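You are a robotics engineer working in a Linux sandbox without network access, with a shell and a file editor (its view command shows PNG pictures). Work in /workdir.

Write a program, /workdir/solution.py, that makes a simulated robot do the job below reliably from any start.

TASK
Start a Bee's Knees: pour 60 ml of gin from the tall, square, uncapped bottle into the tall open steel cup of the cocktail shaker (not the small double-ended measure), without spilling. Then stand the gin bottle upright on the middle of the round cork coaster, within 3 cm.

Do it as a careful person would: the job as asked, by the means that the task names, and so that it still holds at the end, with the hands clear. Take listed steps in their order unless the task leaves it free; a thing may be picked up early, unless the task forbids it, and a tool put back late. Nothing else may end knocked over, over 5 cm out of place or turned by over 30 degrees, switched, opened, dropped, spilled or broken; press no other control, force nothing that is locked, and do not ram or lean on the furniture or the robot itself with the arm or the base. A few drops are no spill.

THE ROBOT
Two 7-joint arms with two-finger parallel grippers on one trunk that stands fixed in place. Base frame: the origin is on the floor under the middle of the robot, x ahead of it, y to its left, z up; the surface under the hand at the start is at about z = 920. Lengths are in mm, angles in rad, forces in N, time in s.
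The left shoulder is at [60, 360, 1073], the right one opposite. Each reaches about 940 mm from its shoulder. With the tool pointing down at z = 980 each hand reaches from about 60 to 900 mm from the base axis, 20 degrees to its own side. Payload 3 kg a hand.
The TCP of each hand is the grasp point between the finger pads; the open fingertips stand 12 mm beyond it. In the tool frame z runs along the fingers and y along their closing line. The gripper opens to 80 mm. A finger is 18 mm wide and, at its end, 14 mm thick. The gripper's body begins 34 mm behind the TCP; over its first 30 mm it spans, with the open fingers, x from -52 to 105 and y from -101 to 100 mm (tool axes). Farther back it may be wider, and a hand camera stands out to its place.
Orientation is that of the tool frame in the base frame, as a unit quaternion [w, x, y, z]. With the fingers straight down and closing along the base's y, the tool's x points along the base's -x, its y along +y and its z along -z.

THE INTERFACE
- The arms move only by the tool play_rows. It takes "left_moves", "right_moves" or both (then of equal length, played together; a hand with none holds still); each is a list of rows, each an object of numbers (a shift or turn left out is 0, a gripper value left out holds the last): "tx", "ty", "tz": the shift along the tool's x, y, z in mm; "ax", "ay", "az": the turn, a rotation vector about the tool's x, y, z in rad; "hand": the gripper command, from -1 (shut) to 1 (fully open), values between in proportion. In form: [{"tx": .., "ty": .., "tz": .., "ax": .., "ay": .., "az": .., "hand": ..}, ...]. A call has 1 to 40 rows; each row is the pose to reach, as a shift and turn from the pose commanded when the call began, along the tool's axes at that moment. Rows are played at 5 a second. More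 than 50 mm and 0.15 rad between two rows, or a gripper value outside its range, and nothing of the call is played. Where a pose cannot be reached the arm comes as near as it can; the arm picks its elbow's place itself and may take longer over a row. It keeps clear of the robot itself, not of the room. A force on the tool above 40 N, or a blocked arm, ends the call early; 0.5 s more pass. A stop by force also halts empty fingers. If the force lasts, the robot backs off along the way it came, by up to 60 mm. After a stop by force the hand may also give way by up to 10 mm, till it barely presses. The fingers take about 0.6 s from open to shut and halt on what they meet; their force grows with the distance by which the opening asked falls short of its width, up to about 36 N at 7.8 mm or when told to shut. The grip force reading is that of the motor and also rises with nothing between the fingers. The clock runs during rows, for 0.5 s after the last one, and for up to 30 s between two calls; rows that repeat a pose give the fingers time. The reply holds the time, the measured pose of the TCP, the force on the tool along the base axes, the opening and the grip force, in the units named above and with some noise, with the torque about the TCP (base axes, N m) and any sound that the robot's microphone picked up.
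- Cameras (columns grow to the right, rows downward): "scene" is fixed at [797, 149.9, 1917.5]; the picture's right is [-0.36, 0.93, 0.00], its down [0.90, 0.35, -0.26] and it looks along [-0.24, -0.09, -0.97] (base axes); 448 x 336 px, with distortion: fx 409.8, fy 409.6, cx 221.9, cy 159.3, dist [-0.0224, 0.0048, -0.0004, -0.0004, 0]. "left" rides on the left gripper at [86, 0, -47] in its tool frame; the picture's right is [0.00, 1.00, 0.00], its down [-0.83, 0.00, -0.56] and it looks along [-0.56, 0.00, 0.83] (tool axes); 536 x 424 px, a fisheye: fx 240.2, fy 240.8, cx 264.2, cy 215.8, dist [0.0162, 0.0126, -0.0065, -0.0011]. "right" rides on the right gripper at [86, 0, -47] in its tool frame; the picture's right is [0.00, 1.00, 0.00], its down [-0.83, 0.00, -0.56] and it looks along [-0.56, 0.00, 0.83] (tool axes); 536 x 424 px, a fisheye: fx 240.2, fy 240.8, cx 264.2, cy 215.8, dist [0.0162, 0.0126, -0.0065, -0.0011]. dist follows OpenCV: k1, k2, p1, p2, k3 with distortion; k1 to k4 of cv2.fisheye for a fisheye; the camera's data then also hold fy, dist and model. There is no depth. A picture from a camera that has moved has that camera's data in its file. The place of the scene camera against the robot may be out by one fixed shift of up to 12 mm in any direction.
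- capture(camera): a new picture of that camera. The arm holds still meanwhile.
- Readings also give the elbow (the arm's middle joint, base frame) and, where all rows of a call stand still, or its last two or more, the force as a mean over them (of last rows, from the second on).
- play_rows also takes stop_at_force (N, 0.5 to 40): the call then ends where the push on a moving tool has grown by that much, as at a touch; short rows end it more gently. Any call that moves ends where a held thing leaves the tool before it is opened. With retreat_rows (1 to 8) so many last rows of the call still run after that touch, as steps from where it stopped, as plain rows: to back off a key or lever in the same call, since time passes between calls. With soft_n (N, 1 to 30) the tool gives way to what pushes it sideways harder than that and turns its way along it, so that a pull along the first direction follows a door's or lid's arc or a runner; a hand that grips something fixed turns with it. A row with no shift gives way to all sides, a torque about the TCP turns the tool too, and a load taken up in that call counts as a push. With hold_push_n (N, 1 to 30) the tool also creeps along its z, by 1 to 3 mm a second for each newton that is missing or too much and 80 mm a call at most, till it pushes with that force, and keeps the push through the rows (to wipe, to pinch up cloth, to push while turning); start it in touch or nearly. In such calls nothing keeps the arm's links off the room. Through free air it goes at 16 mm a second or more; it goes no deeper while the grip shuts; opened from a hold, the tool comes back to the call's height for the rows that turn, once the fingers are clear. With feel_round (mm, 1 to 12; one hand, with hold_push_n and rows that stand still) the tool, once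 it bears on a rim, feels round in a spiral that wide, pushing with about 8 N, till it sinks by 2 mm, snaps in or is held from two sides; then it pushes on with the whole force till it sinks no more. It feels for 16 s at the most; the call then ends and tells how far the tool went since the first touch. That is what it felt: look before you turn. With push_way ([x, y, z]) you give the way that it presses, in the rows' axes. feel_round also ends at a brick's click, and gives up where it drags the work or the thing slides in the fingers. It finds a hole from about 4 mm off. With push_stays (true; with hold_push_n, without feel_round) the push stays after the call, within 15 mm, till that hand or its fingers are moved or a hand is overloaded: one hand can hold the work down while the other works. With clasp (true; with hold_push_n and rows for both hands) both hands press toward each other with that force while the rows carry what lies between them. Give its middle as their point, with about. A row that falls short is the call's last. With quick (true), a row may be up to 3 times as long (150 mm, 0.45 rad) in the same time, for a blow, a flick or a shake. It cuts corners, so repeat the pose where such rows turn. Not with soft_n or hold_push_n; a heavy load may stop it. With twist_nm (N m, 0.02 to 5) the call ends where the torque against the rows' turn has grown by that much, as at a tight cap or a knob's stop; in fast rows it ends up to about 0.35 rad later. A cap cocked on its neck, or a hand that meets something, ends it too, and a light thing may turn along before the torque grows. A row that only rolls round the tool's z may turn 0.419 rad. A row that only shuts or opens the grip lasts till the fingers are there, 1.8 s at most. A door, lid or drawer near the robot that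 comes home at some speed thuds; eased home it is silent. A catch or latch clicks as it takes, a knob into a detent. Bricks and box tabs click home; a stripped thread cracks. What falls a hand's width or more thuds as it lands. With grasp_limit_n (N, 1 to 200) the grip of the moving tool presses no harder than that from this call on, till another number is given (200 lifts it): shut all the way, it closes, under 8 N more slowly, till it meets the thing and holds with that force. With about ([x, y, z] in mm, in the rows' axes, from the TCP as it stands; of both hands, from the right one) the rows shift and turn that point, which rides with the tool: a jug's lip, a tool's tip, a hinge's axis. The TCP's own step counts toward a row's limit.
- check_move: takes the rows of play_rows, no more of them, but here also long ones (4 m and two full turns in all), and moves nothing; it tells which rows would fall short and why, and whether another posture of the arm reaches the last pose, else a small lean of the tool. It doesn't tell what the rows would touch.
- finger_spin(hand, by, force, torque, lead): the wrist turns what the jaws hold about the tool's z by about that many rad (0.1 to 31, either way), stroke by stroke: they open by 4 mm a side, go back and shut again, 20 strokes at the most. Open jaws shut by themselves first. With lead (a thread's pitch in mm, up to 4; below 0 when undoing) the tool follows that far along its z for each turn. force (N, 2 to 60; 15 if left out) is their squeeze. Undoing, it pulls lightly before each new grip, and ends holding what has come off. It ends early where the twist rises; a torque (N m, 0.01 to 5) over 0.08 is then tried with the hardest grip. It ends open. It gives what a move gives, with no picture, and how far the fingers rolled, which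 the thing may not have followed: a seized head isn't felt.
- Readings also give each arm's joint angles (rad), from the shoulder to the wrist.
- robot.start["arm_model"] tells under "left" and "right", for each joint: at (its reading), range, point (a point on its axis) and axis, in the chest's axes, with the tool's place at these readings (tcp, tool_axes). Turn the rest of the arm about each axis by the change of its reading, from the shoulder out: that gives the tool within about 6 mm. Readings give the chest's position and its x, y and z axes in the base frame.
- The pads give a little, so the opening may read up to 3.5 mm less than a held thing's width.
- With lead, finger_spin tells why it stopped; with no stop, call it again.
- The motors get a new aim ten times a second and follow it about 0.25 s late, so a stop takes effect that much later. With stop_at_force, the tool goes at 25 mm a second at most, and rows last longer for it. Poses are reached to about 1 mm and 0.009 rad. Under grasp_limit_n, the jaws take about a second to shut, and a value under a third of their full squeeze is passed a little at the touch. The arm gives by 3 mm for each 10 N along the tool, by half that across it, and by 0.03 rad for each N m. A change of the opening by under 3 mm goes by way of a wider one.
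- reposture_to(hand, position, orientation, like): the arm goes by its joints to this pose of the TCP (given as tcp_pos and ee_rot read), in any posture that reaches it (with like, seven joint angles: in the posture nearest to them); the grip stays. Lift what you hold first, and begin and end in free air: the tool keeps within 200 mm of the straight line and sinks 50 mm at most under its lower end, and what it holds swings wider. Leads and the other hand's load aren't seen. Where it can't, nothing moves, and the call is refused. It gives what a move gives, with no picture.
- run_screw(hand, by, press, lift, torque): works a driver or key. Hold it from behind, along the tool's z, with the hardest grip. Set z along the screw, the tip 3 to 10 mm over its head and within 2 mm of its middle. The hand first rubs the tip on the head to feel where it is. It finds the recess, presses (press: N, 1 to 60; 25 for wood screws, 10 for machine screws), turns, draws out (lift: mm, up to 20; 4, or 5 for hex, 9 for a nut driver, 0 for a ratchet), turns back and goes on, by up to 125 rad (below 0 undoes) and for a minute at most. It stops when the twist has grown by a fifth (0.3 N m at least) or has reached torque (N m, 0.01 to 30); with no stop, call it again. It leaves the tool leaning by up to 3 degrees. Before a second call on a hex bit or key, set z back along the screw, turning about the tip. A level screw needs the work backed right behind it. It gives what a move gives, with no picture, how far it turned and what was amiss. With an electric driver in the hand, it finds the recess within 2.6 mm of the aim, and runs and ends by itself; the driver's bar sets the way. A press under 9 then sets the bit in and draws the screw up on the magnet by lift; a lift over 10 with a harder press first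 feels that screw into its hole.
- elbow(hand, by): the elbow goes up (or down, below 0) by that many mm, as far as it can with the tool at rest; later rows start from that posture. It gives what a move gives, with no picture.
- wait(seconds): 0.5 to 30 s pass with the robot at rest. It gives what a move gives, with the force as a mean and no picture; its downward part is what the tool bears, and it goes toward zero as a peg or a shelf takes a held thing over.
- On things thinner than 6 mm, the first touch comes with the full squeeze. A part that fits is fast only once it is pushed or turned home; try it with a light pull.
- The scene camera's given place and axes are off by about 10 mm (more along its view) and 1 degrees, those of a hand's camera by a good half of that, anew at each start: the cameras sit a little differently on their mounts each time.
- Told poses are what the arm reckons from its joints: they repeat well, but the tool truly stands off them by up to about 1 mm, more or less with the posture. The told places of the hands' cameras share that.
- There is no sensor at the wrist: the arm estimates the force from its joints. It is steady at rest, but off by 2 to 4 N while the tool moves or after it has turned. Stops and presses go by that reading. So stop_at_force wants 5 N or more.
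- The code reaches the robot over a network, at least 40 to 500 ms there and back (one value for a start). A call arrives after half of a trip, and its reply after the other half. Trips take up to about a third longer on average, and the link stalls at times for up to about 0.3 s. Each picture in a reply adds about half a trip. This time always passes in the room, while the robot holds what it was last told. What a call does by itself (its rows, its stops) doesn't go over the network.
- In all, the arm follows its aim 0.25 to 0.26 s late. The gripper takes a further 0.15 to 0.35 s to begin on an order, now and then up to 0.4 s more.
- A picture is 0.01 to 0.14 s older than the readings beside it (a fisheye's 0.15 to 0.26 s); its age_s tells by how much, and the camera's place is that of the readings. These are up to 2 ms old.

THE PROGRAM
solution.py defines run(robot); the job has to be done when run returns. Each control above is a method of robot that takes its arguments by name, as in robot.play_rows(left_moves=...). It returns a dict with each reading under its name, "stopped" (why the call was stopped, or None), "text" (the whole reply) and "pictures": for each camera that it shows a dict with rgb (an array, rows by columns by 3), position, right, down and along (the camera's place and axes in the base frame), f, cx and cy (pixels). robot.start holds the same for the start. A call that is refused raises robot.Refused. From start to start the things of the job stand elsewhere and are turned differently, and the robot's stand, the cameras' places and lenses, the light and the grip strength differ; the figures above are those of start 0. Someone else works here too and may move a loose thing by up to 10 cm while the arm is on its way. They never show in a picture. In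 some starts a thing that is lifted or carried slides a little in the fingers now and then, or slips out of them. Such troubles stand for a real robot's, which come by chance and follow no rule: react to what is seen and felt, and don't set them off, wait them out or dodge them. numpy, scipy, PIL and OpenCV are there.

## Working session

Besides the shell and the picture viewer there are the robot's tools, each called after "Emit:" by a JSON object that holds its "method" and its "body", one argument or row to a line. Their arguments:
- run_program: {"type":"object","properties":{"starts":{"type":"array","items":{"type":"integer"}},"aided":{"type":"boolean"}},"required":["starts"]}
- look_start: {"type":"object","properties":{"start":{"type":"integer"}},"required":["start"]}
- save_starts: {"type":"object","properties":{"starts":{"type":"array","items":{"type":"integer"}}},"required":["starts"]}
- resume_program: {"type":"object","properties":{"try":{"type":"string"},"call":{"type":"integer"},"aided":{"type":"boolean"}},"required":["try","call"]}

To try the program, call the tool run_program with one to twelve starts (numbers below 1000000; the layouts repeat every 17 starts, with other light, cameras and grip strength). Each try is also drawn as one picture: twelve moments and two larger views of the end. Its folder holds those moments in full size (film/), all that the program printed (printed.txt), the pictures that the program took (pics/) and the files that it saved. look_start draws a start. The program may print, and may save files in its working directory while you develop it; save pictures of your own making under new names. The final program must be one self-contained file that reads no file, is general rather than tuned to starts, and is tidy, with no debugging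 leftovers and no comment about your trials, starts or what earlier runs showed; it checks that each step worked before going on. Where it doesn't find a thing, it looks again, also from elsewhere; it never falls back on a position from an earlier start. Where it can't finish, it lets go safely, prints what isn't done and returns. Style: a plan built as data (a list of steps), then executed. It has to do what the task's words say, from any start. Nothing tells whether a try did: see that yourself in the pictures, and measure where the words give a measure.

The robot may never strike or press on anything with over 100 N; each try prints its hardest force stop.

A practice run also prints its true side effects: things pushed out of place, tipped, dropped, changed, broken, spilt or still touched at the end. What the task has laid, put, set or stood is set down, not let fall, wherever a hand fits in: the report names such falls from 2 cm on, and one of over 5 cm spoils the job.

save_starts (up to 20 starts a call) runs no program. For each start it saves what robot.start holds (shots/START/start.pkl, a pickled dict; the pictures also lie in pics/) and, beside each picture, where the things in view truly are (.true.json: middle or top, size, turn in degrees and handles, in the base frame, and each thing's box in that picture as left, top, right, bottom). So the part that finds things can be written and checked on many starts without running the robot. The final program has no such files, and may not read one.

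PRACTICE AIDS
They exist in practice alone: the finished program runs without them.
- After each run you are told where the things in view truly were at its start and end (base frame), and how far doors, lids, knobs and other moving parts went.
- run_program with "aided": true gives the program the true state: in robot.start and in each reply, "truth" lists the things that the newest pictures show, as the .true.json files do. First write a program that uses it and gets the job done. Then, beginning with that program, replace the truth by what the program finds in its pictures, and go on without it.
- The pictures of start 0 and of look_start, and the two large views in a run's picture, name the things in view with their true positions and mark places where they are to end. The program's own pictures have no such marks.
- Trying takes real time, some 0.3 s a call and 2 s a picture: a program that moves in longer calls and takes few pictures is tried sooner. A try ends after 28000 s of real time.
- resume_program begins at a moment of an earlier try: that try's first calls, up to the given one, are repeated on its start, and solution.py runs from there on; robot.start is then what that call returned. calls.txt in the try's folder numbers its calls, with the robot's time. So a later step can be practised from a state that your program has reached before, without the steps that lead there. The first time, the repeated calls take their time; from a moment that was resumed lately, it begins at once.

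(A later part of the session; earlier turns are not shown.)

```bash
cd /workdir && ls && ls src dev runs && wc -l src/* dev/* && cat src/a_head.py src/b_arm.py
```

```text
dev
list_truth.py
pics
runs
shots
solution.py
src
start0
dev:
base.py
cache_005_start18.pkl
cache_005_start19.pkl
cache_005_start23.pkl
e1.py
e2.py
e3.py
e4.py
env.py
inhand.py
mont.py
shim.py
t1.py
t2.py
t3.py
t4.py
t5.py
t6.py
vis.py

runs:
002_start7
003_start16
004_start13
005_start17
005_start18
005_start19
005_start20
005_start21
005_start23
005_start25
005_start27
006_start11
006_start14
006_start5
006_start7

src:
a_head.py
b_arm.py
c1_view.py
d_hand.py
   69 src/a_head.py
  340 src/b_arm.py
  198 src/c1_view.py
  106 src/d_hand.py
   65 dev/base.py
    2 dev/cache_005_start18.pkl
    0 dev/cache_005_start19.pkl
    0 dev/cache_005_start23.pkl
   22 dev/e1.py
   66 dev/e2.py
   20 dev/e3.py
   44 dev/e4.py
   19 dev/env.py
   16 dev/inhand.py
   13 dev/mont.py
   18 dev/shim.py
    8 dev/t1.py
   16 dev/t2.py
   10 dev/t3.py
   25 dev/t4.py
   15 dev/t5.py
   16 dev/t6.py
   37 dev/vis.py
 1125 total
"""Pour 60 ml of gin into the shaker's cup, then stand the bottle on the coaster.

The hand cameras survey the bar and are calibrated on the way. One hand takes the square
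bottle from the side and pours in portions by rolling its wrist. After each portion the
bottle is stood up and the amount is read from the fall of the level in it.
Lengths are in mm, angles in rad, volumes in ml, and places in the base frame.
"""
import itertools
from dataclasses import dataclass

import cv2
import numpy as np
from scipy import ndimage, optimize
from scipy.spatial.transform import Rotation

COUNTER_Z = 920.0
WANTED_ML = 60.0

BOTTLE_HEIGHT = 304.0
BOTTLE_HALF = 38.0
CUP_HEIGHT, CUP_RADIUS, CUP_FOOT_RADIUS = 150.0, 42.5, 30.0
COASTER_HEIGHT, COASTER_RADIUS = 6.0, 50.0

GRIP_HEIGHT = 160.0     # of the TCP over the bottle's foot
GRIP_SHORT = 9.0        # of the bottle's axis, so that the gripper's body stays off the glass
STAND_OFF = 65.0        # how far the hand backs away from its grip to be clear
CARRY_LIFT = 180.0      # of the bottle's foot over the counter
LIP_OVER_RIM = 24.0
POUR_TILT = np.radians(84.0)

UP = np.array([0.0, 0.0, 1.0])


class Trouble(Exception):
    """A step did not work."""


# ---------------------------------------------------------------- geometry

def turn(rotvec):
    return Rotation.from_rotvec(rotvec).as_matrix()


def rotvec_of(matrix):
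    return Rotation.from_matrix(matrix).as_rotvec()


def way(heading):
    """The level unit vector(s) of this heading."""
    heading = np.asarray(heading, float)
    return np.stack([np.cos(heading), np.sin(heading), np.zeros_like(heading)], -1)


def level_tool(heading):
    """Tool axes with the fingers level along this heading and the camera on top."""
    along = way(heading)
    up = np.broadcast_to(UP, along.shape)
    return np.stack([up, np.cross(along, up), along], -1)


def over(xy, height):
    """The point at this height over the counter."""
    return np.array([xy[0], xy[1], COUNTER_Z + height])


def norm(vectors):
    return np.linalg.norm(vectors, axis=-1)


# ---------------------------------------------------------------- the arm's model

# Balls that cover the links, as (link, x, y, z, radius) from the shoulder with all joints
# at zero; y counts toward the robot's middle.
LINK_BALLS = np.array([
    (2, 0, 0, 110, 62), (2, 0, 0, 200, 62), (3, 40, 40, 270, 58), (3, 82, 55, 316, 58),
    (4, 82, -55, 316, 58), (4, 25, -30, 375, 60), (5, 0, 0, 440, 60), (5, 0, 20, 500, 58),
    (5, 0, 72, 570, 40), (5, 0, 85, 635, 42), (5, 0, 80, 700, 54), (6, 0, 5, 700, 50),
    (6, -88, 0, 660, 50), (6, -88, 0, 720, 48), (6, -88, 0, 780, 46)], float)
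# Balls that cover the gripper with its camera, as (x, y, z, radius) in the tool frame.
HAND_BALLS = np.array([
    (-5, -68, -62, 42), (-5, 68, -62, 42), (-10, -22, -65, 43), (-10, 22, -65, 43),
    (86, 0, -52, 25), (55, 0, -110, 35), (0, -52, -8, 20), (0, 52, -8, 20)], float)
# Balls that cover the held bottle, likewise.
BOTTLE_BALLS = np.array(
    [(height - GRIP_HEIGHT, 0, GRIP_SHORT, radius)
     for height, radius in [(60, 46), (110, 46), (160, 46), (200, 42), (250, 18), (290, 15)]]
    + [(12 - GRIP_HEIGHT, y, GRIP_SHORT + z, 14) for y in (-26, 26) for z in (-26, 26)])
STRETCHED_ELBOW = 0.47
WRIST_BEHIND = 207.0


def axis_turns(axis, angles):
    """Rotation matrices about one unit axis, by many angles."""
    cross = np.cross(np.eye(3), axis)
    angles = angles[:, None, None]
    return np.eye(3) + np.sin(angles) * cross + (1 - np.cos(angles)) * (cross @ cross)


class ArmModel:
    """Kinematics and shape of one arm. Postures come as arrays of n by 7 angles."""

    def __init__(self, model, chest):
        self.points = np.array(model["point"]) + chest
        self.axes = np.array(model["axis"]) / norm(model["axis"])[:, None]
        self.tcp = np.array(model["tcp"]) + chest
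        self.tool = Rotation.from_matrix(np.array(model["tool_axes"]).T).as_matrix()
        tcp, tool, points, axes, _ = self.forward(-np.array([model["at"]]))
        self.tcp, self.tool, self.points, self.axes = tcp[0], tool[0], points[0], axes[0]
        self.low, self.high = np.array(model["range"]).T
        self.low[3] = STRETCHED_ELBOW
        self.shoulder = self.points[0]
        self.side = np.sign(self.shoulder[1])
        self.link_balls = self.shoulder + LINK_BALLS[:, 1:4] * [1, -self.side, 1]

    def forward(self, q):
        """The TCP, the tool's axes, the joints' points and axes, and the links' motions."""
        spin, shift = np.tile(np.eye(3), (len(q), 1, 1)), np.zeros((len(q), 3))
        points, axes, links = [], [], []
        for point, axis, angles in zip(self.points, self.axes, q.T):
            points.append(spin @ point + shift)
            axes.append(spin @ axis)
            spin = spin @ axis_turns(axis, angles)
            shift = points[-1] - spin @ point
            links.append((spin, shift))
        return (spin @ self.tcp + shift, spin @ self.tool,
                np.stack(points, 1), np.stack(axes, 1), links)

    def pose(self, q):
        tcp, tool, *_ = self.forward(np.array([q]))
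        return tcp[0], tool[0]

    def _converge(self, q, residual, rounds):
        """Damped least squares on residual(tcp, tool), which gives errors and their rows."""
        q = q.copy()
        live = np.arange(len(q))
        for _ in range(rounds):
            if not len(live):
                break
            tcp, tool, points, axes, _ = self.forward(q[live])
            error, rows = residual(tcp, tool, live)
            jacobian = np.concatenate([np.cross(axes, tcp[:, None] - points) / 300, axes], 2)
            off = norm(error) > 3e-4
            live, error, jacobian = live[off], error[off], jacobian[off][:, :, rows]
            gram = jacobian.transpose(0, 2, 1) @ jacobian + 1e-3 * np.eye(len(rows))
            step = (jacobian @ np.linalg.solve(gram, error[..., None]))[..., 0]
            step /= np.maximum(1, np.abs(step).max(1, initial=0) / 0.4)[:, None]
            q[live] = np.clip(q[live] + step, self.low + 0.03, self.high - 0.03)
        return q, ~np.isin(np.arange(len(q)), live)

    def solve(self, q, tcps, tools, rounds=12):
        """The postures nearest to q that reach these poses, and which of them do."""
        def residual(tcp, tool, live):
            twist = rotvec_of(tools[live] @ tool.transpose(0, 2, 1))
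            return np.hstack([(tcps[live] - tcp) / 300, twist]), [0, 1, 2, 3, 4, 5]
        return self._converge(q, residual, rounds)

    def hold_upright(self, q, heights):
        """The postures nearest to q with the camera on top and the TCP at these heights."""
        def residual(tcp, tool, live):
            lean = np.cross(tool[:, :, 0], UP)
            lean *= (np.arccos(np.clip(tool[:, 2, 0], -1, 1)) / (norm(lean) + 1e-9))[:, None]
            return np.column_stack([(heights[live] - tcp[:, 2]) / 300, lean[:, :2]]), [2, 3, 4]
        return self._converge(q, residual, 20)

    def balls(self, q, loaded):
        """Middles and radii of the balls that cover the arm, the hand and its load."""
        tcp, tool, _, _, links = self.forward(q)
        middles = [links[int(link) - 1][0] @ ball + links[int(link) - 1][1]
                   for link, ball in zip(LINK_BALLS[:, 0], self.link_balls)]
        riding = np.vstack([HAND_BALLS, BOTTLE_BALLS]) if loaded else HAND_BALLS
        middles += [tcp + tool @ ball[:3] for ball in riding]
        return np.stack(middles, 1), np.r_[LINK_BALLS[:, 4], riding[:, 3]]

    def joint_room(self, q):
        return np.minimum(q - self.low, self.high - q).min(1)


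# ---------------------------------------------------------------- planning

MAST = (-160.0, 0.0, 40.0, 2000.0)
FIRST_WRIST_BALL, FIRST_HAND_BALL = 8, len(LINK_BALLS)
FIRST_BOTTLE_BALL = len(LINK_BALLS) + len(HAND_BALLS)


def post_gaps(middles, radii, posts):
    """The least gap of each posture's balls to upright posts (x, y, radius, top z)."""
    posts = np.reshape(posts, (-1, 4))
    aside = np.hypot(middles[..., 0, None] - posts[:, 0],
                     middles[..., 1, None] - posts[:, 1]) - posts[:, 2]
    above = middles[..., 2, None] - posts[:, 3]
    gaps = np.hypot(np.maximum(aside, 0), np.maximum(above, 0)) - radii[:, None]
    return gaps.min((1, 2), initial=1e3)


@dataclass
class Stations:
    """Ways to do one piece of work: the postures at it, lifted over it and backed off."""
    heading: np.ndarray
    roll: np.ndarray        # the sense in which the wrist turns to pour
    at: np.ndarray
    lifted: np.ndarray
    back: np.ndarray
    cost: np.ndarray

    def __getitem__(self, index):
        return Stations(**{name: value[index] for name, value in vars(self).items()})

    def __len__(self):
        return len(self.cost)


class Planner:
    """Plans one arm's postures among the things on the counter and the resting arm."""

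    def __init__(self, arm, other, other_q, posts):
        self.arm = arm
        self.posts = list(posts)
        self.other = other.balls(np.array([other_q]), False)
        self.body = [MAST, (*other.shoulder[:2], 120.0, other.shoulder[2] + 70)]
        self.column = (*arm.shoulder[:2], 105.0, arm.shoulder[2] + 60)
        self.random = np.random.default_rng(0)

    def gap(self, q, loaded, posts=(), arm_posts=()):
        """Free room round each posture; arm_posts count for the links alone."""
        middles, radii = self.arm.balls(q, loaded)
        links, wrist = slice(FIRST_HAND_BALL), slice(FIRST_WRIST_BALL, None)
        things = np.minimum.reduce([
            post_gaps(middles, radii, self.posts + list(posts)),
            post_gaps(middles[:, links], radii[links], arm_posts),
            (middles[..., 2] - radii)[:, :FIRST_BOTTLE_BALL].min(1) - COUNTER_Z - 20])
        upper_arm = norm(middles[:, wrist, None] - middles[:, None, :2]) - radii[:2]
        other = norm(middles[:, :, None] - self.other[0][0, ::2]) - self.other[1][::2] - 40
        robot = np.minimum.reduce([
            post_gaps(middles, radii, self.body),
            post_gaps(middles[:, wrist], radii[wrist], self.column),
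            (upper_arm.min(2) - radii[wrist]).min(1),
            (other.min(2) - radii).min(1)])
        return np.minimum(things, 2 * robot + 10)

    def _postures(self, tcps, tools, tries):
        """Distinct postures that reach these poses, with the index of the pose of each."""
        index = np.repeat(np.arange(len(tcps)), tries)
        wrists = norm(tcps - WRIST_BEHIND * tools[:, :, 2] - self.arm.shoulder)
        index = index[wrists[index] < 810]
        seeds = self.random.uniform(self.arm.low, self.arm.high, (len(index), 7))
        q, good = self.arm.solve(seeds, tcps[index], tools[index], 45)
        q, index = q[good], index[good]
        _, first = np.unique(np.column_stack([index, np.round(q / 0.15)]), axis=0,
                             return_index=True)
        return q[first], index[first]

    def _lift(self, q, rise, **gap_arguments):
        """Follows a lift, which curves toward the shoulder where the arm is stretched."""
        tcps, tools, *_ = self.arm.forward(q)
        inward = (self.arm.shoulder - tcps + WRIST_BEHIND * tools[:, :, 2]) * [1, 1, 0]
        reach = np.sqrt(660 ** 2 - (tcps[:, 2] + rise + 88 - self.arm.shoulder[2]) ** 2)
        inward *= np.clip(1 - reach / norm(inward), 0, None)[:, None]
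        shifts = [share * rise * UP + share ** 2 * inward for share in (0.25, 0.5, 0.75, 1)]
        return self._slide(q, shifts, **gap_arguments)

    def _slide(self, q, shifts, **gap_arguments):
        """Follows shifts of the tool: the last postures, the least gap and joint room."""
        tcps, tools, *_ = self.arm.forward(q)
        gap, room = self.gap(q, **gap_arguments), self.arm.joint_room(q)
        for shift in shifts:
            onward, good = self.arm.solve(q, tcps + shift, tools)
            good &= np.abs(onward - q).max(1) < 0.45
            q = onward
            gap = np.minimum(gap, self.gap(q, **gap_arguments))
            room = np.where(good, np.minimum(room, self.arm.joint_room(q)), 0)
        return q, gap, room

    @staticmethod
    def _rank(gap, room, **fields):
        cost = (8 * np.clip(1 - gap / 45, 0, None) ** 2
                + 8 * np.clip(1 - room / 0.35, 0, None) ** 2)
        usable = np.flatnonzero((gap > 6) & (room > 0.06))
        return Stations(cost=cost, **fields)[usable[np.argsort(cost[usable])][:400]]

    def stands(self, xy, floor, headings, cup, tries):
        """Ways to take up, or set down, the bottle with its foot at this place and height."""
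        headings = np.asarray(headings)
        tcps = over(xy, floor + GRIP_HEIGHT) - GRIP_SHORT * way(headings)
        q, index = self._postures(tcps, level_tool(headings), tries)
        headings = headings[index]
        lifted, gap_up, room_up = self._lift(q, CARRY_LIFT - floor, loaded=True,
                                             posts=[cup_post(cup)])
        back, gap_back, room_back = self._slide(
            q, [-share * STAND_OFF * way(headings) for share in (0.5, 1)], loaded=False,
            posts=[cup_post(cup)], arm_posts=bottle_posts(xy))
        return self._rank(np.minimum(gap_up, gap_back), np.minimum(room_up, room_back),
                          heading=headings, roll=0 * headings, at=q, lifted=lifted, back=back)

    def pours(self, cup):
        """Ways to hold the bottle beside the cup so that a roll of the wrist pours into it."""
        headings = np.tile(np.radians(np.arange(-180, 180, 12)), 2)
        rolls = np.repeat([-1.0, 1.0], len(headings) // 2)
        tcps = np.array([pour_place(cup, heading, roll, GRIP_HEIGHT, GRIP_SHORT)
                         for heading, roll in zip(headings, rolls)])
        q, index = self._postures(tcps, level_tool(headings), 24)
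        lift = COUNTER_Z + GRIP_HEIGHT + CARRY_LIFT - tcps[0, 2]
        around = dict(loaded=True, arm_posts=[cup_post(cup)])
        lifted, gap, room = self._lift(q, lift, **around)
        for tilt in np.radians([25, 45, 65, 88]):
            rolled = q + np.outer(rolls[index] * tilt, self.wrist_roll())
            gap = np.minimum(gap, self.gap(rolled, **around))
            room = np.minimum(room, self.arm.joint_room(rolled))
        return self._rank(gap, room, heading=headings[index], roll=rolls[index],
                          at=q, lifted=lifted, back=q)

    def wrist_roll(self):
        """The change of the joints that rolls the tool by one rad about its z."""
        return np.r_[np.zeros(6), np.sign(self.arm.axes[6] @ self.arm.tool[:, 2])]

    def carry(self, start, goal):
        """Postures from start to goal that keep the bottle upright and high, or None."""
        count = int(np.abs(goal - start).max() / 0.06) + 2
        heights = np.linspace(self.arm.pose(start)[0][2], self.arm.pose(goal)[0][2], count)
        path, good = self.arm.hold_upright(np.linspace(start, goal, count), heights)
        if not good.all() or np.abs(np.diff(path, axis=0)).max() > 0.25:
            return None
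        return path if self.gap(path, True).min() > 4 else None

    def chain(self, legs):
        """The cheapest stations, one of each leg, that carries can join, and their cost."""
        if not all(len(leg) for leg in legs):
            return None, np.inf
        links = [0.25 * norm(a.lifted[:, None] - b.lifted) ** 1.5 for a, b in zip(legs, legs[1:])]
        for _ in range(60):
            total, came_from = legs[0].cost, []
            for link, leg in zip(links, legs[1:]):
                came_from.append((total[:, None] + link).argmin(0))
                total = (total[:, None] + link).min(0) + leg.cost
            if not np.isfinite(total.min()):
                break
            picks = [total.argmin()]
            for earlier in reversed(came_from):
                picks.insert(0, earlier[picks[0]])
            chosen = [leg[pick] for leg, pick in zip(legs, picks)]
            broken = [k for k in range(len(links))
                      if self.carry(chosen[k].lifted, chosen[k + 1].lifted) is None]
            if not broken:
                return chosen, total.min()
            for k in broken:
                alike = [norm(legs[j].lifted - chosen[j].lifted) < 0.5 for j in (k, k + 1)]
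                links[k][np.ix_(*alike)] = np.inf
        return None, np.inf

    def travel(self, start, goal, posts):
        """Postures from start to goal for the empty hand, well off everything, or None."""
        ends = np.array([start, goal])
        end_gaps = self.gap(ends, False, posts)

        def line(a, b):
            return np.linspace(a, b, int(np.abs(b - a).max() / 0.05) + 2)

        def free(a, b):
            path = line(a, b)
            from_ends = np.abs(path[:, None] - ends).max(2)
            wanted = np.minimum(45, (0.8 * end_gaps - 2 + 30 * from_ends).min(1))
            return (self.gap(path, False, posts) >= wanted).all()

        trees = [[(start, None)], [(goal, None)]]
        corners = [start, goal] if free(start, goal) else None
        for attempt in range(1500):
            if corners:
                break
            grown, facing = trees[attempt % 2], trees[1 - attempt % 2]
            aim = self.random.uniform(self.arm.low + 0.1, self.arm.high - 0.1)
            near = min(grown, key=lambda node: norm(node[0] - aim))
            new = near[0] + (aim - near[0]) * min(1, 0.8 / norm(aim - near[0]))
            if not free(near[0], new):
                continue
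            grown.append((new, near))
            mate = min(facing, key=lambda node: norm(node[0] - new))
            if free(new, mate[0]):
                halves = [list(lineage(grown[-1])), list(lineage(mate))]
                corners = halves[attempt % 2][::-1] + halves[1 - attempt % 2]
        if not corners:
            return None
        route, here = [start], 0
        while here < len(corners) - 1:
            here = next(k for k in range(len(corners) - 1, here, -1)
                        if k == here + 1 or free(corners[here], corners[k]))
            route.append(corners[here])
        return np.vstack([line(a, b) for a, b in zip(route, route[1:])])


def lineage(node):
    while node:
        yield node[0]
        node = node[1]


def cup_post(xy):
    return (xy[0], xy[1], CUP_RADIUS, COUNTER_Z + CUP_HEIGHT)


def bottle_posts(xy):
    return [(xy[0], xy[1], 48.0, COUNTER_Z + 235), (xy[0], xy[1], 18.0, COUNTER_Z + BOTTLE_HEIGHT)]


def pour_place(cup, heading, roll, grip_height, mouth_ahead):
    """Where the TCP stands so that the tilted bottle's lip is over the cup."""
    tool = level_tool(heading) @ turn([0, 0, roll * POUR_TILT])
    lip = np.array([BOTTLE_HEIGHT - grip_height + 10, roll * 12.0, mouth_ahead])
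    return over(cup, CUP_HEIGHT + LIP_OVER_RIM) - tool @ lip
```

```bash
cd /workdir && cat src/c1_view.py src/d_hand.py
```

```text
# ---------------------------------------------------------------- pictures

CAMERA_IN_TOOL = np.array([86.0, 0.0, -47.0])
CAMERA_AXES_IN_TOOL = np.array([[0, -0.827, -0.562], [1, 0, 0], [0, -0.562, 0.827]])
WORK_AREA = ((130.0, 1130.0), (-650.0, 650.0))


def blur(image, sigma):
    return cv2.GaussianBlur(image, (0, 0), sigma)


def lookup(image, pixels):
    """The image's values at these pixels (an array of any shape by 2), zero outside it."""
    flat = pixels.reshape(-1, 2).astype(np.float32)
    padded = np.zeros((-(-len(flat) // 1024) * 1024, 2), np.float32)
    padded[:len(flat)] = flat
    values = cv2.remap(image, padded.reshape(-1, 1024, 2), None, cv2.INTER_LINEAR)
    return values.reshape(len(padded), -1)[:len(flat)].reshape(pixels.shape[:-1] + image.shape[2:])


def counter_grid(step, height=0.0, area=WORK_AREA):
    x, y = np.meshgrid(np.arange(*area[0], step), np.arange(*area[1], step), indexing="ij")
    return np.stack([x, y, np.full_like(x, COUNTER_Z + height)], -1)


def edge_field(tones):
    """For each pixel, the doubled angle of the gradient as a vector, near 1 long at an edge."""
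    du = cv2.Scharr(tones, cv2.CV_32F, 1, 0, scale=1 / 32)
    dv = cv2.Scharr(tones, cv2.CV_32F, 0, 1, scale=1 / 32)
    uu, vv, uv = (cv2.transform(a * b, np.full((1, 3), 1 / 3))
                  for a, b in ((du, du), (dv, dv), (du, dv)))
    energy = uu + vv
    return np.dstack([uu - vv, 2 * uv]) / (energy + 0.7 * blur(energy, 3) + 0.006)[..., None]


class View:
    """A picture with its camera. A mount is the camera's true turn and shift off the told."""

    def __init__(self, camera, picture, mount=np.zeros(6)):
        self.camera, self.picture = camera, picture
        self.fisheye = picture["model"] == "fisheye"
        self.told_axes = np.column_stack([picture[key] for key in ("right", "down", "along")])
        self.rgb = np.asarray(picture["rgb"], np.float32)
        self.tones = np.sqrt(self.rgb + 4)
        self.remount(mount)

    def remount(self, mount):
        self.mount = mount
        self.axes = self.told_axes @ turn(mount[:3])
        self.position = self.picture["position"] + self.told_axes @ mount[3:]
        self._open, self._edges = None, {}

    def project(self, points):
        lens, k = self.picture, self.picture["dist"]
        x, y, z = np.moveaxis((points - self.position) @ self.axes, -1, 0)
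        if self.fisheye:
            radius = np.hypot(x, y) + 1e-9
            angle = np.minimum(np.arctan2(radius, z), 1.5)
            scale = angle * np.polyval([*k[::-1], 1], angle ** 2) / radius
            u, v = x * scale, y * scale
        else:
            a, b = x / np.maximum(z, 1), y / np.maximum(z, 1)
            r2 = a * a + b * b
            scale = np.polyval([k[4], k[1], k[0], 1], np.minimum(r2, 1))
            u = a * scale + 2 * k[2] * a * b + k[3] * (r2 + 2 * a * a)
            v = b * scale + 2 * k[3] * a * b + k[2] * (r2 + 2 * b * b)
        return np.stack([lens["f"] * u + lens["cx"], lens["fy"] * v + lens["cy"]], -1)

    def rays(self, pixels):
        """Unit rays through these pixels, in the camera's axes."""
        lens, k = self.picture, self.picture["dist"]
        flat = (pixels - [lens["cx"], lens["cy"]]) / [lens["f"], lens["fy"]]
        bent = norm(flat)[..., None] + 1e-9
        terms = [*k[::-1], 1] if self.fisheye else [k[4], k[1], k[0], 1]
        radius = bent
        for _ in range(6):
            radius = bent / np.polyval(terms, np.minimum(radius, 1.4) ** 2)
        angle = radius if self.fisheye else np.arctan(radius)
        return np.concatenate([flat / bent * np.sin(angle), np.cos(angle)], -1)

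    @property
    def open(self):
        """1 where the picture shows the room, 0 at its border and on the own gripper."""
        if self._open is None:
            mask = np.zeros(self.rgb.shape[:2], bool)
            mask[3:-3, 3:-3] = True
            if self.fisheye:
                rays = self.rays(np.indices(mask.shape)[::-1].transpose(1, 2, 0))
                mask &= rays[..., 2] > np.cos(1.08)
                rays = rays @ (CAMERA_AXES_IN_TOOL @ turn(self.mount[:3])).T
                eye = CAMERA_IN_TOOL + CAMERA_AXES_IN_TOOL @ self.mount[3:]
                rays /= np.maximum(-rays[..., :1], 1e-3)
                mask &= (eye + (eye[0] - 25) * rays)[..., 2] > -31
                for x in (-10, 12):
                    _, y, z = np.moveaxis(eye + (eye[0] - x) * rays, -1, 0)
                    mask &= (z > 16) | (np.abs(y) < 35) | (np.abs(y) > np.minimum(78, 68 - z))
            self._open = mask.astype(np.float32)
        return self._open

    def sees(self, points):
        return lookup(self.open, self.project(points))

    def edges(self, sigma):
        """The picture's edge field, spread over sigma pixels."""
        if sigma not in self._edges:
            field = edge_field(blur(self.tones, 0.6)) * self.open[..., None]
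            self._edges[sigma] = blur(field, sigma) * max(1, sigma / 1.2) ** 0.7
        return self._edges[sigma]

    def support(self, points, tangents, sigma):
        """How well the picture shows an edge along each tangent, from -1 to 1."""
        pixels = self.project(points)
        du, dv = np.moveaxis(self.project(points + tangents) - pixels, -1, 0)
        field = lookup(self.edges(sigma), pixels)
        return ((field[..., 0] * (dv * dv - du * du) - field[..., 1] * 2 * du * dv)
                / (du * du + dv * dv + 1e-9))


def counter_matches(views):
    """Spots of the counter's pattern that two views share, as (view, view, ray, ray)."""
    step, half, search = 2.5, 14, 11
    grid = counter_grid(step)
    plans = []
    for view in views:
        pixels = view.project(grid)
        plan = np.log(lookup(blur(view.rgb.mean(2), 0.6), pixels) + 10)
        plan = blur(plan, 1.2) - blur(plan, 6)
        offset = view.position - grid
        usable = lookup(view.open, pixels) * (offset[..., 2] > 0.55 * norm(offset))
        plans.append((plan / np.sqrt(blur(plan ** 2, 6) + 1e-3),
                      ndimage.minimum_filter(usable, 2 * half + 9) > 0.5))
    reach = half + search
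    spots = list(itertools.product(*(range(reach, size - reach, 18) for size in grid.shape[:2])))
    matches = []
    for (a, (plan_a, usable_a)), (b, (plan_b, usable_b)) in itertools.combinations(
            enumerate(plans), 2):
        pairs = []
        for i, j in spots:
            if not (usable_a[i, j] and usable_b[i, j]):
                continue
            fit = cv2.matchTemplate(plan_b[i - reach:i + reach + 1, j - reach:j + reach + 1],
                                    plan_a[i - half:i + half + 1, j - half:j + half + 1],
                                    cv2.TM_CCOEFF_NORMED)
            peak = lone_peak(fit)
            if peak is not None:
                pairs.append((grid[i, j], grid[i, j] + np.r_[step * (peak - search), 0]))
        if pairs:
            rays = [view.rays(view.project(points))
                    for view, points in zip((views[a], views[b]), np.swapaxes(pairs, 0, 1))]
            matches += [(a, b, *pair) for pair in zip(*rays)]
    return matches


def lone_peak(fit):
    """The place of a correlation's peak, to a fraction of a cell, if it is high and alone."""
    i, j = np.unravel_index(fit.argmax(), fit.shape)
    if fit[i, j] < 0.6 or not (0 < i < fit.shape[0] - 1 and 0 < j < fit.shape[1] - 1):
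        return None
    rest = fit.copy()
    rest[max(i - 3, 0):i + 4, max(j - 3, 0):j + 4] = -1
    if rest.max() > fit[i, j] - 0.15:
        return None
    near = fit[i - 1:i + 2, j - 1:j + 2].astype(float)
    mixed = (near[2, 2] + near[0, 0] - near[0, 2] - near[2, 0]) / 4
    curve = [[np.diff(near[:, 1], 2)[0], mixed], [mixed, np.diff(near[1], 2)[0]]]
    slope = [(near[2, 1] - near[0, 1]) / 2, (near[1, 2] - near[1, 0]) / 2]
    return np.array([i, j]) - np.clip(np.linalg.pinv(curve) @ slope, -1, 1)


def calibrate(views):
    """The cameras' mounts that make all views agree on the counter's pattern."""
    cameras = sorted({view.camera for view in views})
    matches = counter_matches(views)
    if len(matches) < 40:
        raise Trouble("the cameras could not be calibrated on the counter")
    first, second, first_rays, second_rays = map(np.array, zip(*matches))
    camera_of = np.array([cameras.index(view.camera) for view in views])
    told_axes = np.array([view.told_axes for view in views])
    told_places = np.array([view.picture["position"] for view in views])
    spread = np.tile([0.01, 0.01, 0.01, 5, 5, 5], len(cameras))

    def misfit(scaled):
        mounts = (scaled * spread).reshape(-1, 6)[camera_of]
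        axes = told_axes @ turn(mounts[:, :3])
        places = told_places + np.einsum("nij,nj->ni", told_axes, mounts[:, 3:])
        spots = []
        for index, rays in ((first, first_rays), (second, second_rays)):
            rays = np.einsum("nij,nj->ni", axes[index], rays)
            spots.append(places[index] + rays * (COUNTER_Z - places[index, 2:]) / rays[:, 2:])
        return np.r_[(spots[0] - spots[1])[:, :2].ravel(), 0.3 * scaled]

    scaled = np.zeros(len(spread))
    for tolerance in (8.0, 3.0, 1.0):
        scaled = optimize.least_squares(misfit, scaled, loss="cauchy", f_scale=tolerance).x
    calibrate.res = misfit(scaled), first, second  # DEV
    return dict(zip(cameras, (scaled * spread).reshape(-1, 6)))


# ---------------------------------------------------------------- moving

ROW_KEYS = ("tx", "ty", "tz", "ax", "ay", "az")


class Link:
    """The robot, with its newest readings."""

    def __init__(self, robot):
        self.robot = robot
        self.readings = dict(robot.start)

    def call(self, control, **arguments):
        try:
            reply = getattr(self.robot, control)(**arguments)
        except self.robot.Refused as refusal:
            raise Trouble(f"{control} was refused: {refusal}") from refusal
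        self.readings.update(reply)
        return reply

    def picture(self, camera):
        return self.call("capture", camera=camera)["pictures"][camera]


class Hand:
    """One arm with its gripper."""

    def __init__(self, link, name):
        self.link, self.name = link, name
        self.model = ArmModel(link.readings["arm_model"][name],
                              np.array(link.readings["chest position"]))

    def reading(self, key):
        return np.array(self.link.readings[f"{self.name}_{key}"])

    @property
    def q(self):
        return self.reading("joint angles")

    @property
    def tcp(self):
        return self.reading("tcp_pos")

    @property
    def tool(self):
        return Rotation.from_quat(np.roll(self.reading("ee_rot"), -1)).as_matrix()

    def row(self, tcp, tool):
        change = np.r_[(tcp - self.tcp) @ self.tool, rotvec_of(self.tool.T @ tool)]
        return dict(zip(ROW_KEYS, change.tolist()))

    def play(self, rows, **options):
        """Plays the rows and tells why they were stopped, if they were."""
        return self.link.call("play_rows", **{f"{self.name}_moves": rows}, **options)["stopped"]

    def slide(self, tcp, tool=None, step=25.0, step_turn=0.1, **options):
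        """Moves the tool to a pose; a move that rises or sinks goes aside near its top."""
        twist = np.zeros(3) if tool is None else rotvec_of(self.tool.T @ tool)
        shift = tcp - self.tcp
        count = int(min(39, max(norm(shift) / step, norm(twist) / step_turn))) + 1
        rows = []
        for share in np.arange(1, count + 1) / count:
            aside = share
            if abs(shift[2]) > 60:
                aside = share ** 2 if shift[2] > 0 else 1 - (1 - share) ** 2
            rows.append(self.row(self.tcp + shift * [aside, aside, share],
                                 self.tool @ turn(share * twist)))
        return self.play(rows, **options)

    def move(self, tcp, tool=None, **options):
        """A slide that has to arrive."""
        stopped = self.slide(tcp, tool, **options)
        if stopped or norm(self.tcp - tcp) > 8:
            raise Trouble(f"the {self.name} hand did not arrive: {stopped or 'out of reach'}")

    def take_posture(self, q):
        tcp, tool = self.model.pose(q)
        reply = self.link.call(
            "reposture_to", hand=self.name, position=tcp.tolist(), like=q.tolist(),
            orientation=np.roll(Rotation.from_matrix(tool).as_quat(), 1).tolist())
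        if reply["stopped"] or norm(self.tcp - tcp) > 12:
            raise Trouble(f"the {self.name} arm did not take its posture: {reply['stopped']}")

    def follow(self, path):
        """Goes along postures, in stretches that are short and nearly straight."""
        here = 0
        while here < len(path) - 1:
            end = here + 1
            while end + 1 < len(path):
                stretch = path[here:end + 2]
                bow = np.abs(stretch - np.linspace(stretch[0], stretch[-1], len(stretch))).max()
                if bow > 0.04 or np.abs(stretch[-1] - stretch[0]).max() > 0.7:
                    break
                end += 1
            self.take_posture(path[end])
            here = end

    def grip(self, command):
        self.play([{"hand": command}] * 3)

    def rest(self, seconds):
        """Waits, and gives the load that the tool bears, in N."""
        self.link.call("wait", seconds=seconds)
        return -self.reading("mean force")[2]
```

```bash
cd /workdir && cat dev/env.py dev/shim.py dev/e3.py dev/e4.py dev/t6.py dev/mont.py dev/vis.py dev/inhand.py
```

```text
import glob,pickle,time,sys,os
import vis
from mont import mont
from PIL import Image
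for f in sorted(glob.glob('/workdir/src/*.py')): exec(compile(open(f).read(),f,'exec'))
np.set_printoptions(linewidth=200,suppress=True,precision=2)
def loadv(f,mounts=None):
    cam=f.split('_')[-1][:-4]; v=View(cam,vis.load(f),*([mounts[cam]] if mounts else [])); v.file=f; return v
def survey(run,cal=True):
    views=[loadv(f) for f in sorted(glob.glob(run+'/pics/*.png'))][:12]
    views=[v for v in views if not v.file.endswith('000_scene.png')]
    if cal:
        f='/workdir/dev/cache_'+os.path.basename(run)+'.pkl'
        if not os.path.exists(f): pickle.dump(calibrate(views),open(f,'wb'))
        m=pickle.load(open(f,'rb'))
        for v in views: v.remount(m[v.camera])
    return views
def startof(run): return int(run.rstrip('/').split('start')[-1])
def u8(a): return np.clip(a,0,255).astype(np.uint8)
import pickle
CL=np.array([(506,-206,45,1038),(435,-305,45,1038),(565,285,26,1037),(703,260,44,993),(700,440,88,1010),(570,-470,70,980),(900,730,35,1120),(705,-795,35,1120),(720,650,45,1070)],float)
LID={808:(703,360,1),368:(547,-260,-1),674:(703,260,1),736:(697,-410,-1),631:(647,-360,-1),787:(653,260,1),407:(653,260,1),515:(703,260,1),837:(897,-260,-1),820:(703,310,1),518:(753,260,1),519:(653,260,1),477:(703,260,1),498:(547,-260,-1),564:(547,-360,-1),888:(797,-360,-1),719:(703,260,1)}
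def clutter(s):
    x,y,f=LID[int(s)]; c=CL.copy(); c[:,:2]=(c[:,:2]-[703,260])*f+[x,y]; return c
class Rec:
    def __init__(s,robot):
        s._r=robot; s.start=robot.start; s.Refused=robot.Refused; s.T={}; s.log=[]; s.note('start',{},robot.start)
    def note(s,n,kw,r):
        for t in r.get('truth') or []: s.T[t['name']]=t
        d={k:v for k,v in r.items() if k!='pictures'}; d['pictures']={c:{k:v for k,v in p.items() if k!='rgb'} for c,p in r.get('pictures',{}).items()}
        s.log.append((n,kw,d))
    def __getattr__(s,n):
        def f(**kw):
            r=getattr(s._r,n)(**kw); s.note(n,kw,r); return r
        return f
    def save(s): pickle.dump(s.log,open('log.pkl','wb'))
np.set_printoptions(linewidth=200,suppress=True,precision=3)
DOWN=np.diag([-1.,1,-1])
SURVEY=[((400,220,1400),15,-25),((560,260,1370),-85,-10),((770,200,1370),-179,-35),((330,620,1400),-55,20)]
def spose(s,v):
    p,yaw,pitch=v
    return np.array(p)*[1,s,1.],rot([0,0,np.radians(yaw*s)])@rot([0,-np.radians(pitch),0])@DOWN
def both(robot,arms,goals):
    A=[Rot.from_matrix(a.R.T@g[1]).as_rotvec() for a,g in zip(arms,goals)]
    T=[a.R.T@(g[0]-a.p) for a,g in zip(arms,goals)]
    n=int(np.ceil(max(max(np.linalg.norm(t)/40 for t in T),max(np.linalg.norm(a)/.13 for a in A))))
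    kw={a.name+'_moves':[dict(zip(['tx','ty','tz','ax','ay','az'],map(float,np.r_[t,r]*min(1,k/n)))) for k in range(1,n+4)] for a,t,r in zip(arms,T,A)}
    r=robot.play_rows(**kw)
    for a,g in zip(arms,goals): a.take(r); a.p,a.R=g
def run(robot):
    log=[]
    L=Arm(robot,'left',log); Rr=Arm(robot,'right',log)
    for v in SURVEY:
        both(robot,[L,Rr],[spose(1,v),spose(-1,v)])
        log.append(robot.capture(camera='left')); log.append(robot.capture(camera='right'))
    log.append(robot.capture(camera='scene'))
    pickle.dump([{k:v for k,v in r.items() if k!='pictures'} for r in log],open('log.pkl','wb'))
def run(robot):
    robot=Rec(robot)
    try: go(robot)
    finally: robot.save()
def go(robot):
    link=Link(robot); H=[Hand(link,'left'),Hand(link,'right')]; T=robot.T
    park=np.array([-0.49,-0.38,-0.33,1.6,0.24,1.96,-1.67])
    for h in H: h.take_posture(park)
    link.picture('scene')
    b=T['gin bottle']; cup=T['cocktail shaker']['centre']; co=T['coaster']['centre']; cl=clutter(b['centre'][0])
    best=[]
    for h,o in (H,H[::-1]):
        P=Planner(h.model,o.model,park,cl)
        ch,cost=P.chain([P.stands(b['centre'],0,np.radians(b['yaw'])+np.arange(4)*np.pi/2,cup,120),P.pours(cup),P.stands(co,6,np.radians(np.arange(-180,180,12)),cup,24)])
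        best.append((cost,ch,h,P))
    cost,(g,p,c),h,P=min(best,key=lambda t:t[0])
    print(h.name,'face',(np.degrees(g.heading)-b['yaw'])%360,'roll',p.roll)
    def tr(tag):
        link.picture(h.name); t=T['gin bottle']
        print(tag,link.readings['time'],'inhand',((np.array(t['centre'])-h.tcp)@h.tool).round(1),t.get('tilt'),'w',h.reading('width'),h.reading('grip_force'),[T[n]['centre'][:2] for n in ('cocktail shaker','coaster')])
    h.follow(P.travel(h.q,g.back,[cup_post(cup)]+bottle_posts(b['centre'])))
    tr('back'); print(h.q-g.back)
    if norm(np.array(T['gin bottle']['centre'])-b['centre'])>2: print('MOVED',b,T['gin bottle']); return
    h.move(*h.model.pose(g.at),step=5); tr('in'); print(h.q-g.at)
    h.grip(-1); tr('shut')
    h.move(*h.model.pose(g.lifted),step=15); tr('lifted'); print(h.q-g.lifted)
    h.follow(P.carry(h.q,p.lifted)); tr('carried')
    link.picture('scene')
    if norm(np.array(T['cocktail shaker']['centre'])-cup)>2: print('MOVED',cup,T['cocktail shaker'])
    else:
      h.move(*h.model.pose(p.at)); print(h.q-p.at); h.take_posture(p.at); h.rest(1); tr('ref')
      tilt=lambda: np.degrees(np.arccos(h.tool[2,0]))
      for th,hold in [(81,2),(82,2),(83,1),(83,3),(83,8),(84,1),(84,3),(85,1)]:
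        t0=link.readings['time']
        h.take_posture(p.at+P.wrist_roll()*p.roll*np.radians(78)); t1=link.readings['time']; a=tilt()
        h.take_posture(p.at+P.wrist_roll()*p.roll*np.radians(th)); t2=link.readings['time']; a2=tilt()
        h.rest(hold); a3=tilt(); t3=link.readings['time']
        h.take_posture(p.at); t4=link.readings['time']; h.rest(1)
        print('pour',th,hold,np.round([a,a2,a3,tilt()],2),np.diff([t0,t1,t2,t3,t4])); link.picture(h.name)
      tr('poured')
      h.move(*h.model.pose(p.lifted))
    h.follow(P.carry(h.q,c.lifted)); tr('over')
    t,R=h.model.pose(c.at)
    h.move(t+15*UP,R); print(h.slide(t-5*UP,step=2,stop_at_force=6),h.tcp-t); h.grip(1); h.move(*h.model.pose(c.back),step=10); tr('end')
from env import *
def fused(views,h,step=2.):
    grid=counter_grid(step,h); tot=0; W=0
    coarse=grid[::1,::1]
    for v in views:
        px=v.project(grid); off=v.position-grid; d=norm(off)
        w=cv2.erode(lookup(v.open,px),np.ones((5,5)))*np.clip((off[...,2]/d-0.3)/.4,0,1)*np.minimum(1,2.*v.picture['f']/d)
        tot=tot+edge_field(blur(lookup(v.tones,px),.6))*w[...,None]; W=W+w
    return tot/(W[...,None]+1)
ims=[]
for run in ['../runs/005_start23','../runs/005_start19','../runs/005_start18']:
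    views=survey(run)
    for h in (117,150,190,300):
        t=time.time(); F=fused(views,h); ims.append(u8(norm(blur(F,.8))*700)[40:460,120:540]); 
print(time.time()-t)
mont([np.dstack([i]*3) for i in ims],4)
import sys
from PIL import Image, ImageDraw
def mont(files,cols=3,scale=1.0,out='/workdir/pics/b.png',crop=None):
    ims=[Image.open(f).convert('RGB') if isinstance(f,str) else Image.fromarray(f) for f in files]
    if crop: ims=[i.crop(crop) for i in ims]
    ims=[i.resize((int(i.width*scale),int(i.height*scale)),Image.BICUBIC) for i in ims]
    w=max(i.width for i in ims);h=max(i.height for i in ims)
    M=Image.new('RGB',(w*cols,h*((len(ims)+cols-1)//cols)))
    for i,im in enumerate(ims):
        if isinstance(files[i],str): ImageDraw.Draw(im).text((2,2),files[i][-32:],fill=(255,255,0))
        M.paste(im,(i%cols*w,i//cols*h))
    M.save(out)
if __name__=='__main__': mont(sys.argv[3:],int(sys.argv[1]),float(sys.argv[2]))
import numpy as np, cv2, json, glob, pickle
from PIL import Image
def load(f):
    f=f.replace('.png','')
    d=json.load(open(f+'.json')); d={k:(np.array(v) if isinstance(v,list) else v) for k,v in d.items()}
    d['rgb']=np.array(Image.open(f+'.png').convert('RGB')); return d
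def project(c,P):
    X=(np.asarray(P,float)-c['position'])@np.column_stack([c['right'],c['down'],c['along']])
    x,y,z=X[...,0],X[...,1],X[...,2]; k=c['dist']
    if c['model']=='fisheye':
        r=np.hypot(x,y)+1e-9; t=np.arctan2(r,z); t2=t*t
        s=t*(1+t2*(k[0]+t2*(k[1]+t2*(k[2]+t2*k[3]))))/r
        u,v=x*s,y*s
    else:
        a,b=x/z,y/z; r2=a*a+b*b; s=1+r2*(k[0]+r2*(k[1]+r2*k[4]))
        u=a*s+2*k[2]*a*b+k[3]*(r2+2*a*a); v=b*s+k[2]*(r2+2*b*b)+2*k[3]*a*b
    return np.stack([c['f']*u+c['cx'],c['fy']*v+c['cy']],-1)
def sample(c,P,img=None):
    uv=project(c,P).astype(np.float32)
    return cv2.remap(c['rgb'] if img is None else img,uv[...,0],uv[...,1],cv2.INTER_CUBIC)
def plane(c,o,u,v,ur,vr,s):
    U,V=np.meshgrid(np.arange(ur[0],ur[1],1/s),np.arange(vr[1],vr[0],-1/s))
    return sample(c,np.array(o)+U[...,None]*np.array(u)+V[...,None]*np.array(v))
def grid(im,ur,vr,s,step=10):
    im=im.copy()
    for z in range(int(np.ceil(vr[0]/step))*step,vr[1],step):
        y=int(round((vr[1]-z)*s)); cv2.line(im,(0,y),(8,y),(255,255,0),1); cv2.line(im,(im.shape[1]-8,y),(im.shape[1],y),(255,255,0),1); cv2.putText(im,str(z),(9,y+3),0,.3,(255,255,0))
    for u in range(int(np.ceil(ur[0]/step))*step,ur[1],step):
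        x=int(round((u-ur[0])*s))
        for z in range(int(np.ceil(vr[0]/step))*step,vr[1],step): im[min(im.shape[0]-1,int(round((vr[1]-z)*s))),x]=(255,0,0)
    return im
def truths(s):
    T={}
    for f in glob.glob(f'/workdir/shots/{s}/pics/*.true.json'):
        for t in json.load(open(f))['things']:
            if 'size' in t or t['name'] not in T: T[t['name']]=t
    return T
import pickle,sys,numpy as np
from base import qmat
np.set_printoptions(linewidth=200,suppress=True,precision=1)
for f in sys.argv[1:]:
    log=pickle.load(open(f+'/log.pkl','rb')); R={}; last=None; print(f); prev=''
    for i,(n,kw,r) in enumerate(log):
        R.update(r)
        t=[t for t in r.get('truth',[]) if t['name']=='gin bottle']
        for h in ('left','right'):
            if R[h+'_grip_force']>5 and t:
                M=qmat(R[h+'_ee_rot']); v=(np.array(t[0]['centre'])-R[h+'_tcp_pos'])@M
                line=f"  {i} {n} t {R['time']} in {v} tilt {t[0].get('tilt')} hand {np.degrees(np.arccos(min(1,M[2,0]))):.1f} foot {t[0].get('foot_top_z')} F {R[h+'_force']} T {R[h+'_ft_torque']} w {R[h+'_width']} {r['stopped'] or ''}"
                if last is None or np.abs(v-last).max()>2.5: print(prev); print(line); last=v
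                prev=line
        for k in r:
            if 'sound' in k or 'hear' in k or 'micro' in k: print(i,k,r[k])
```

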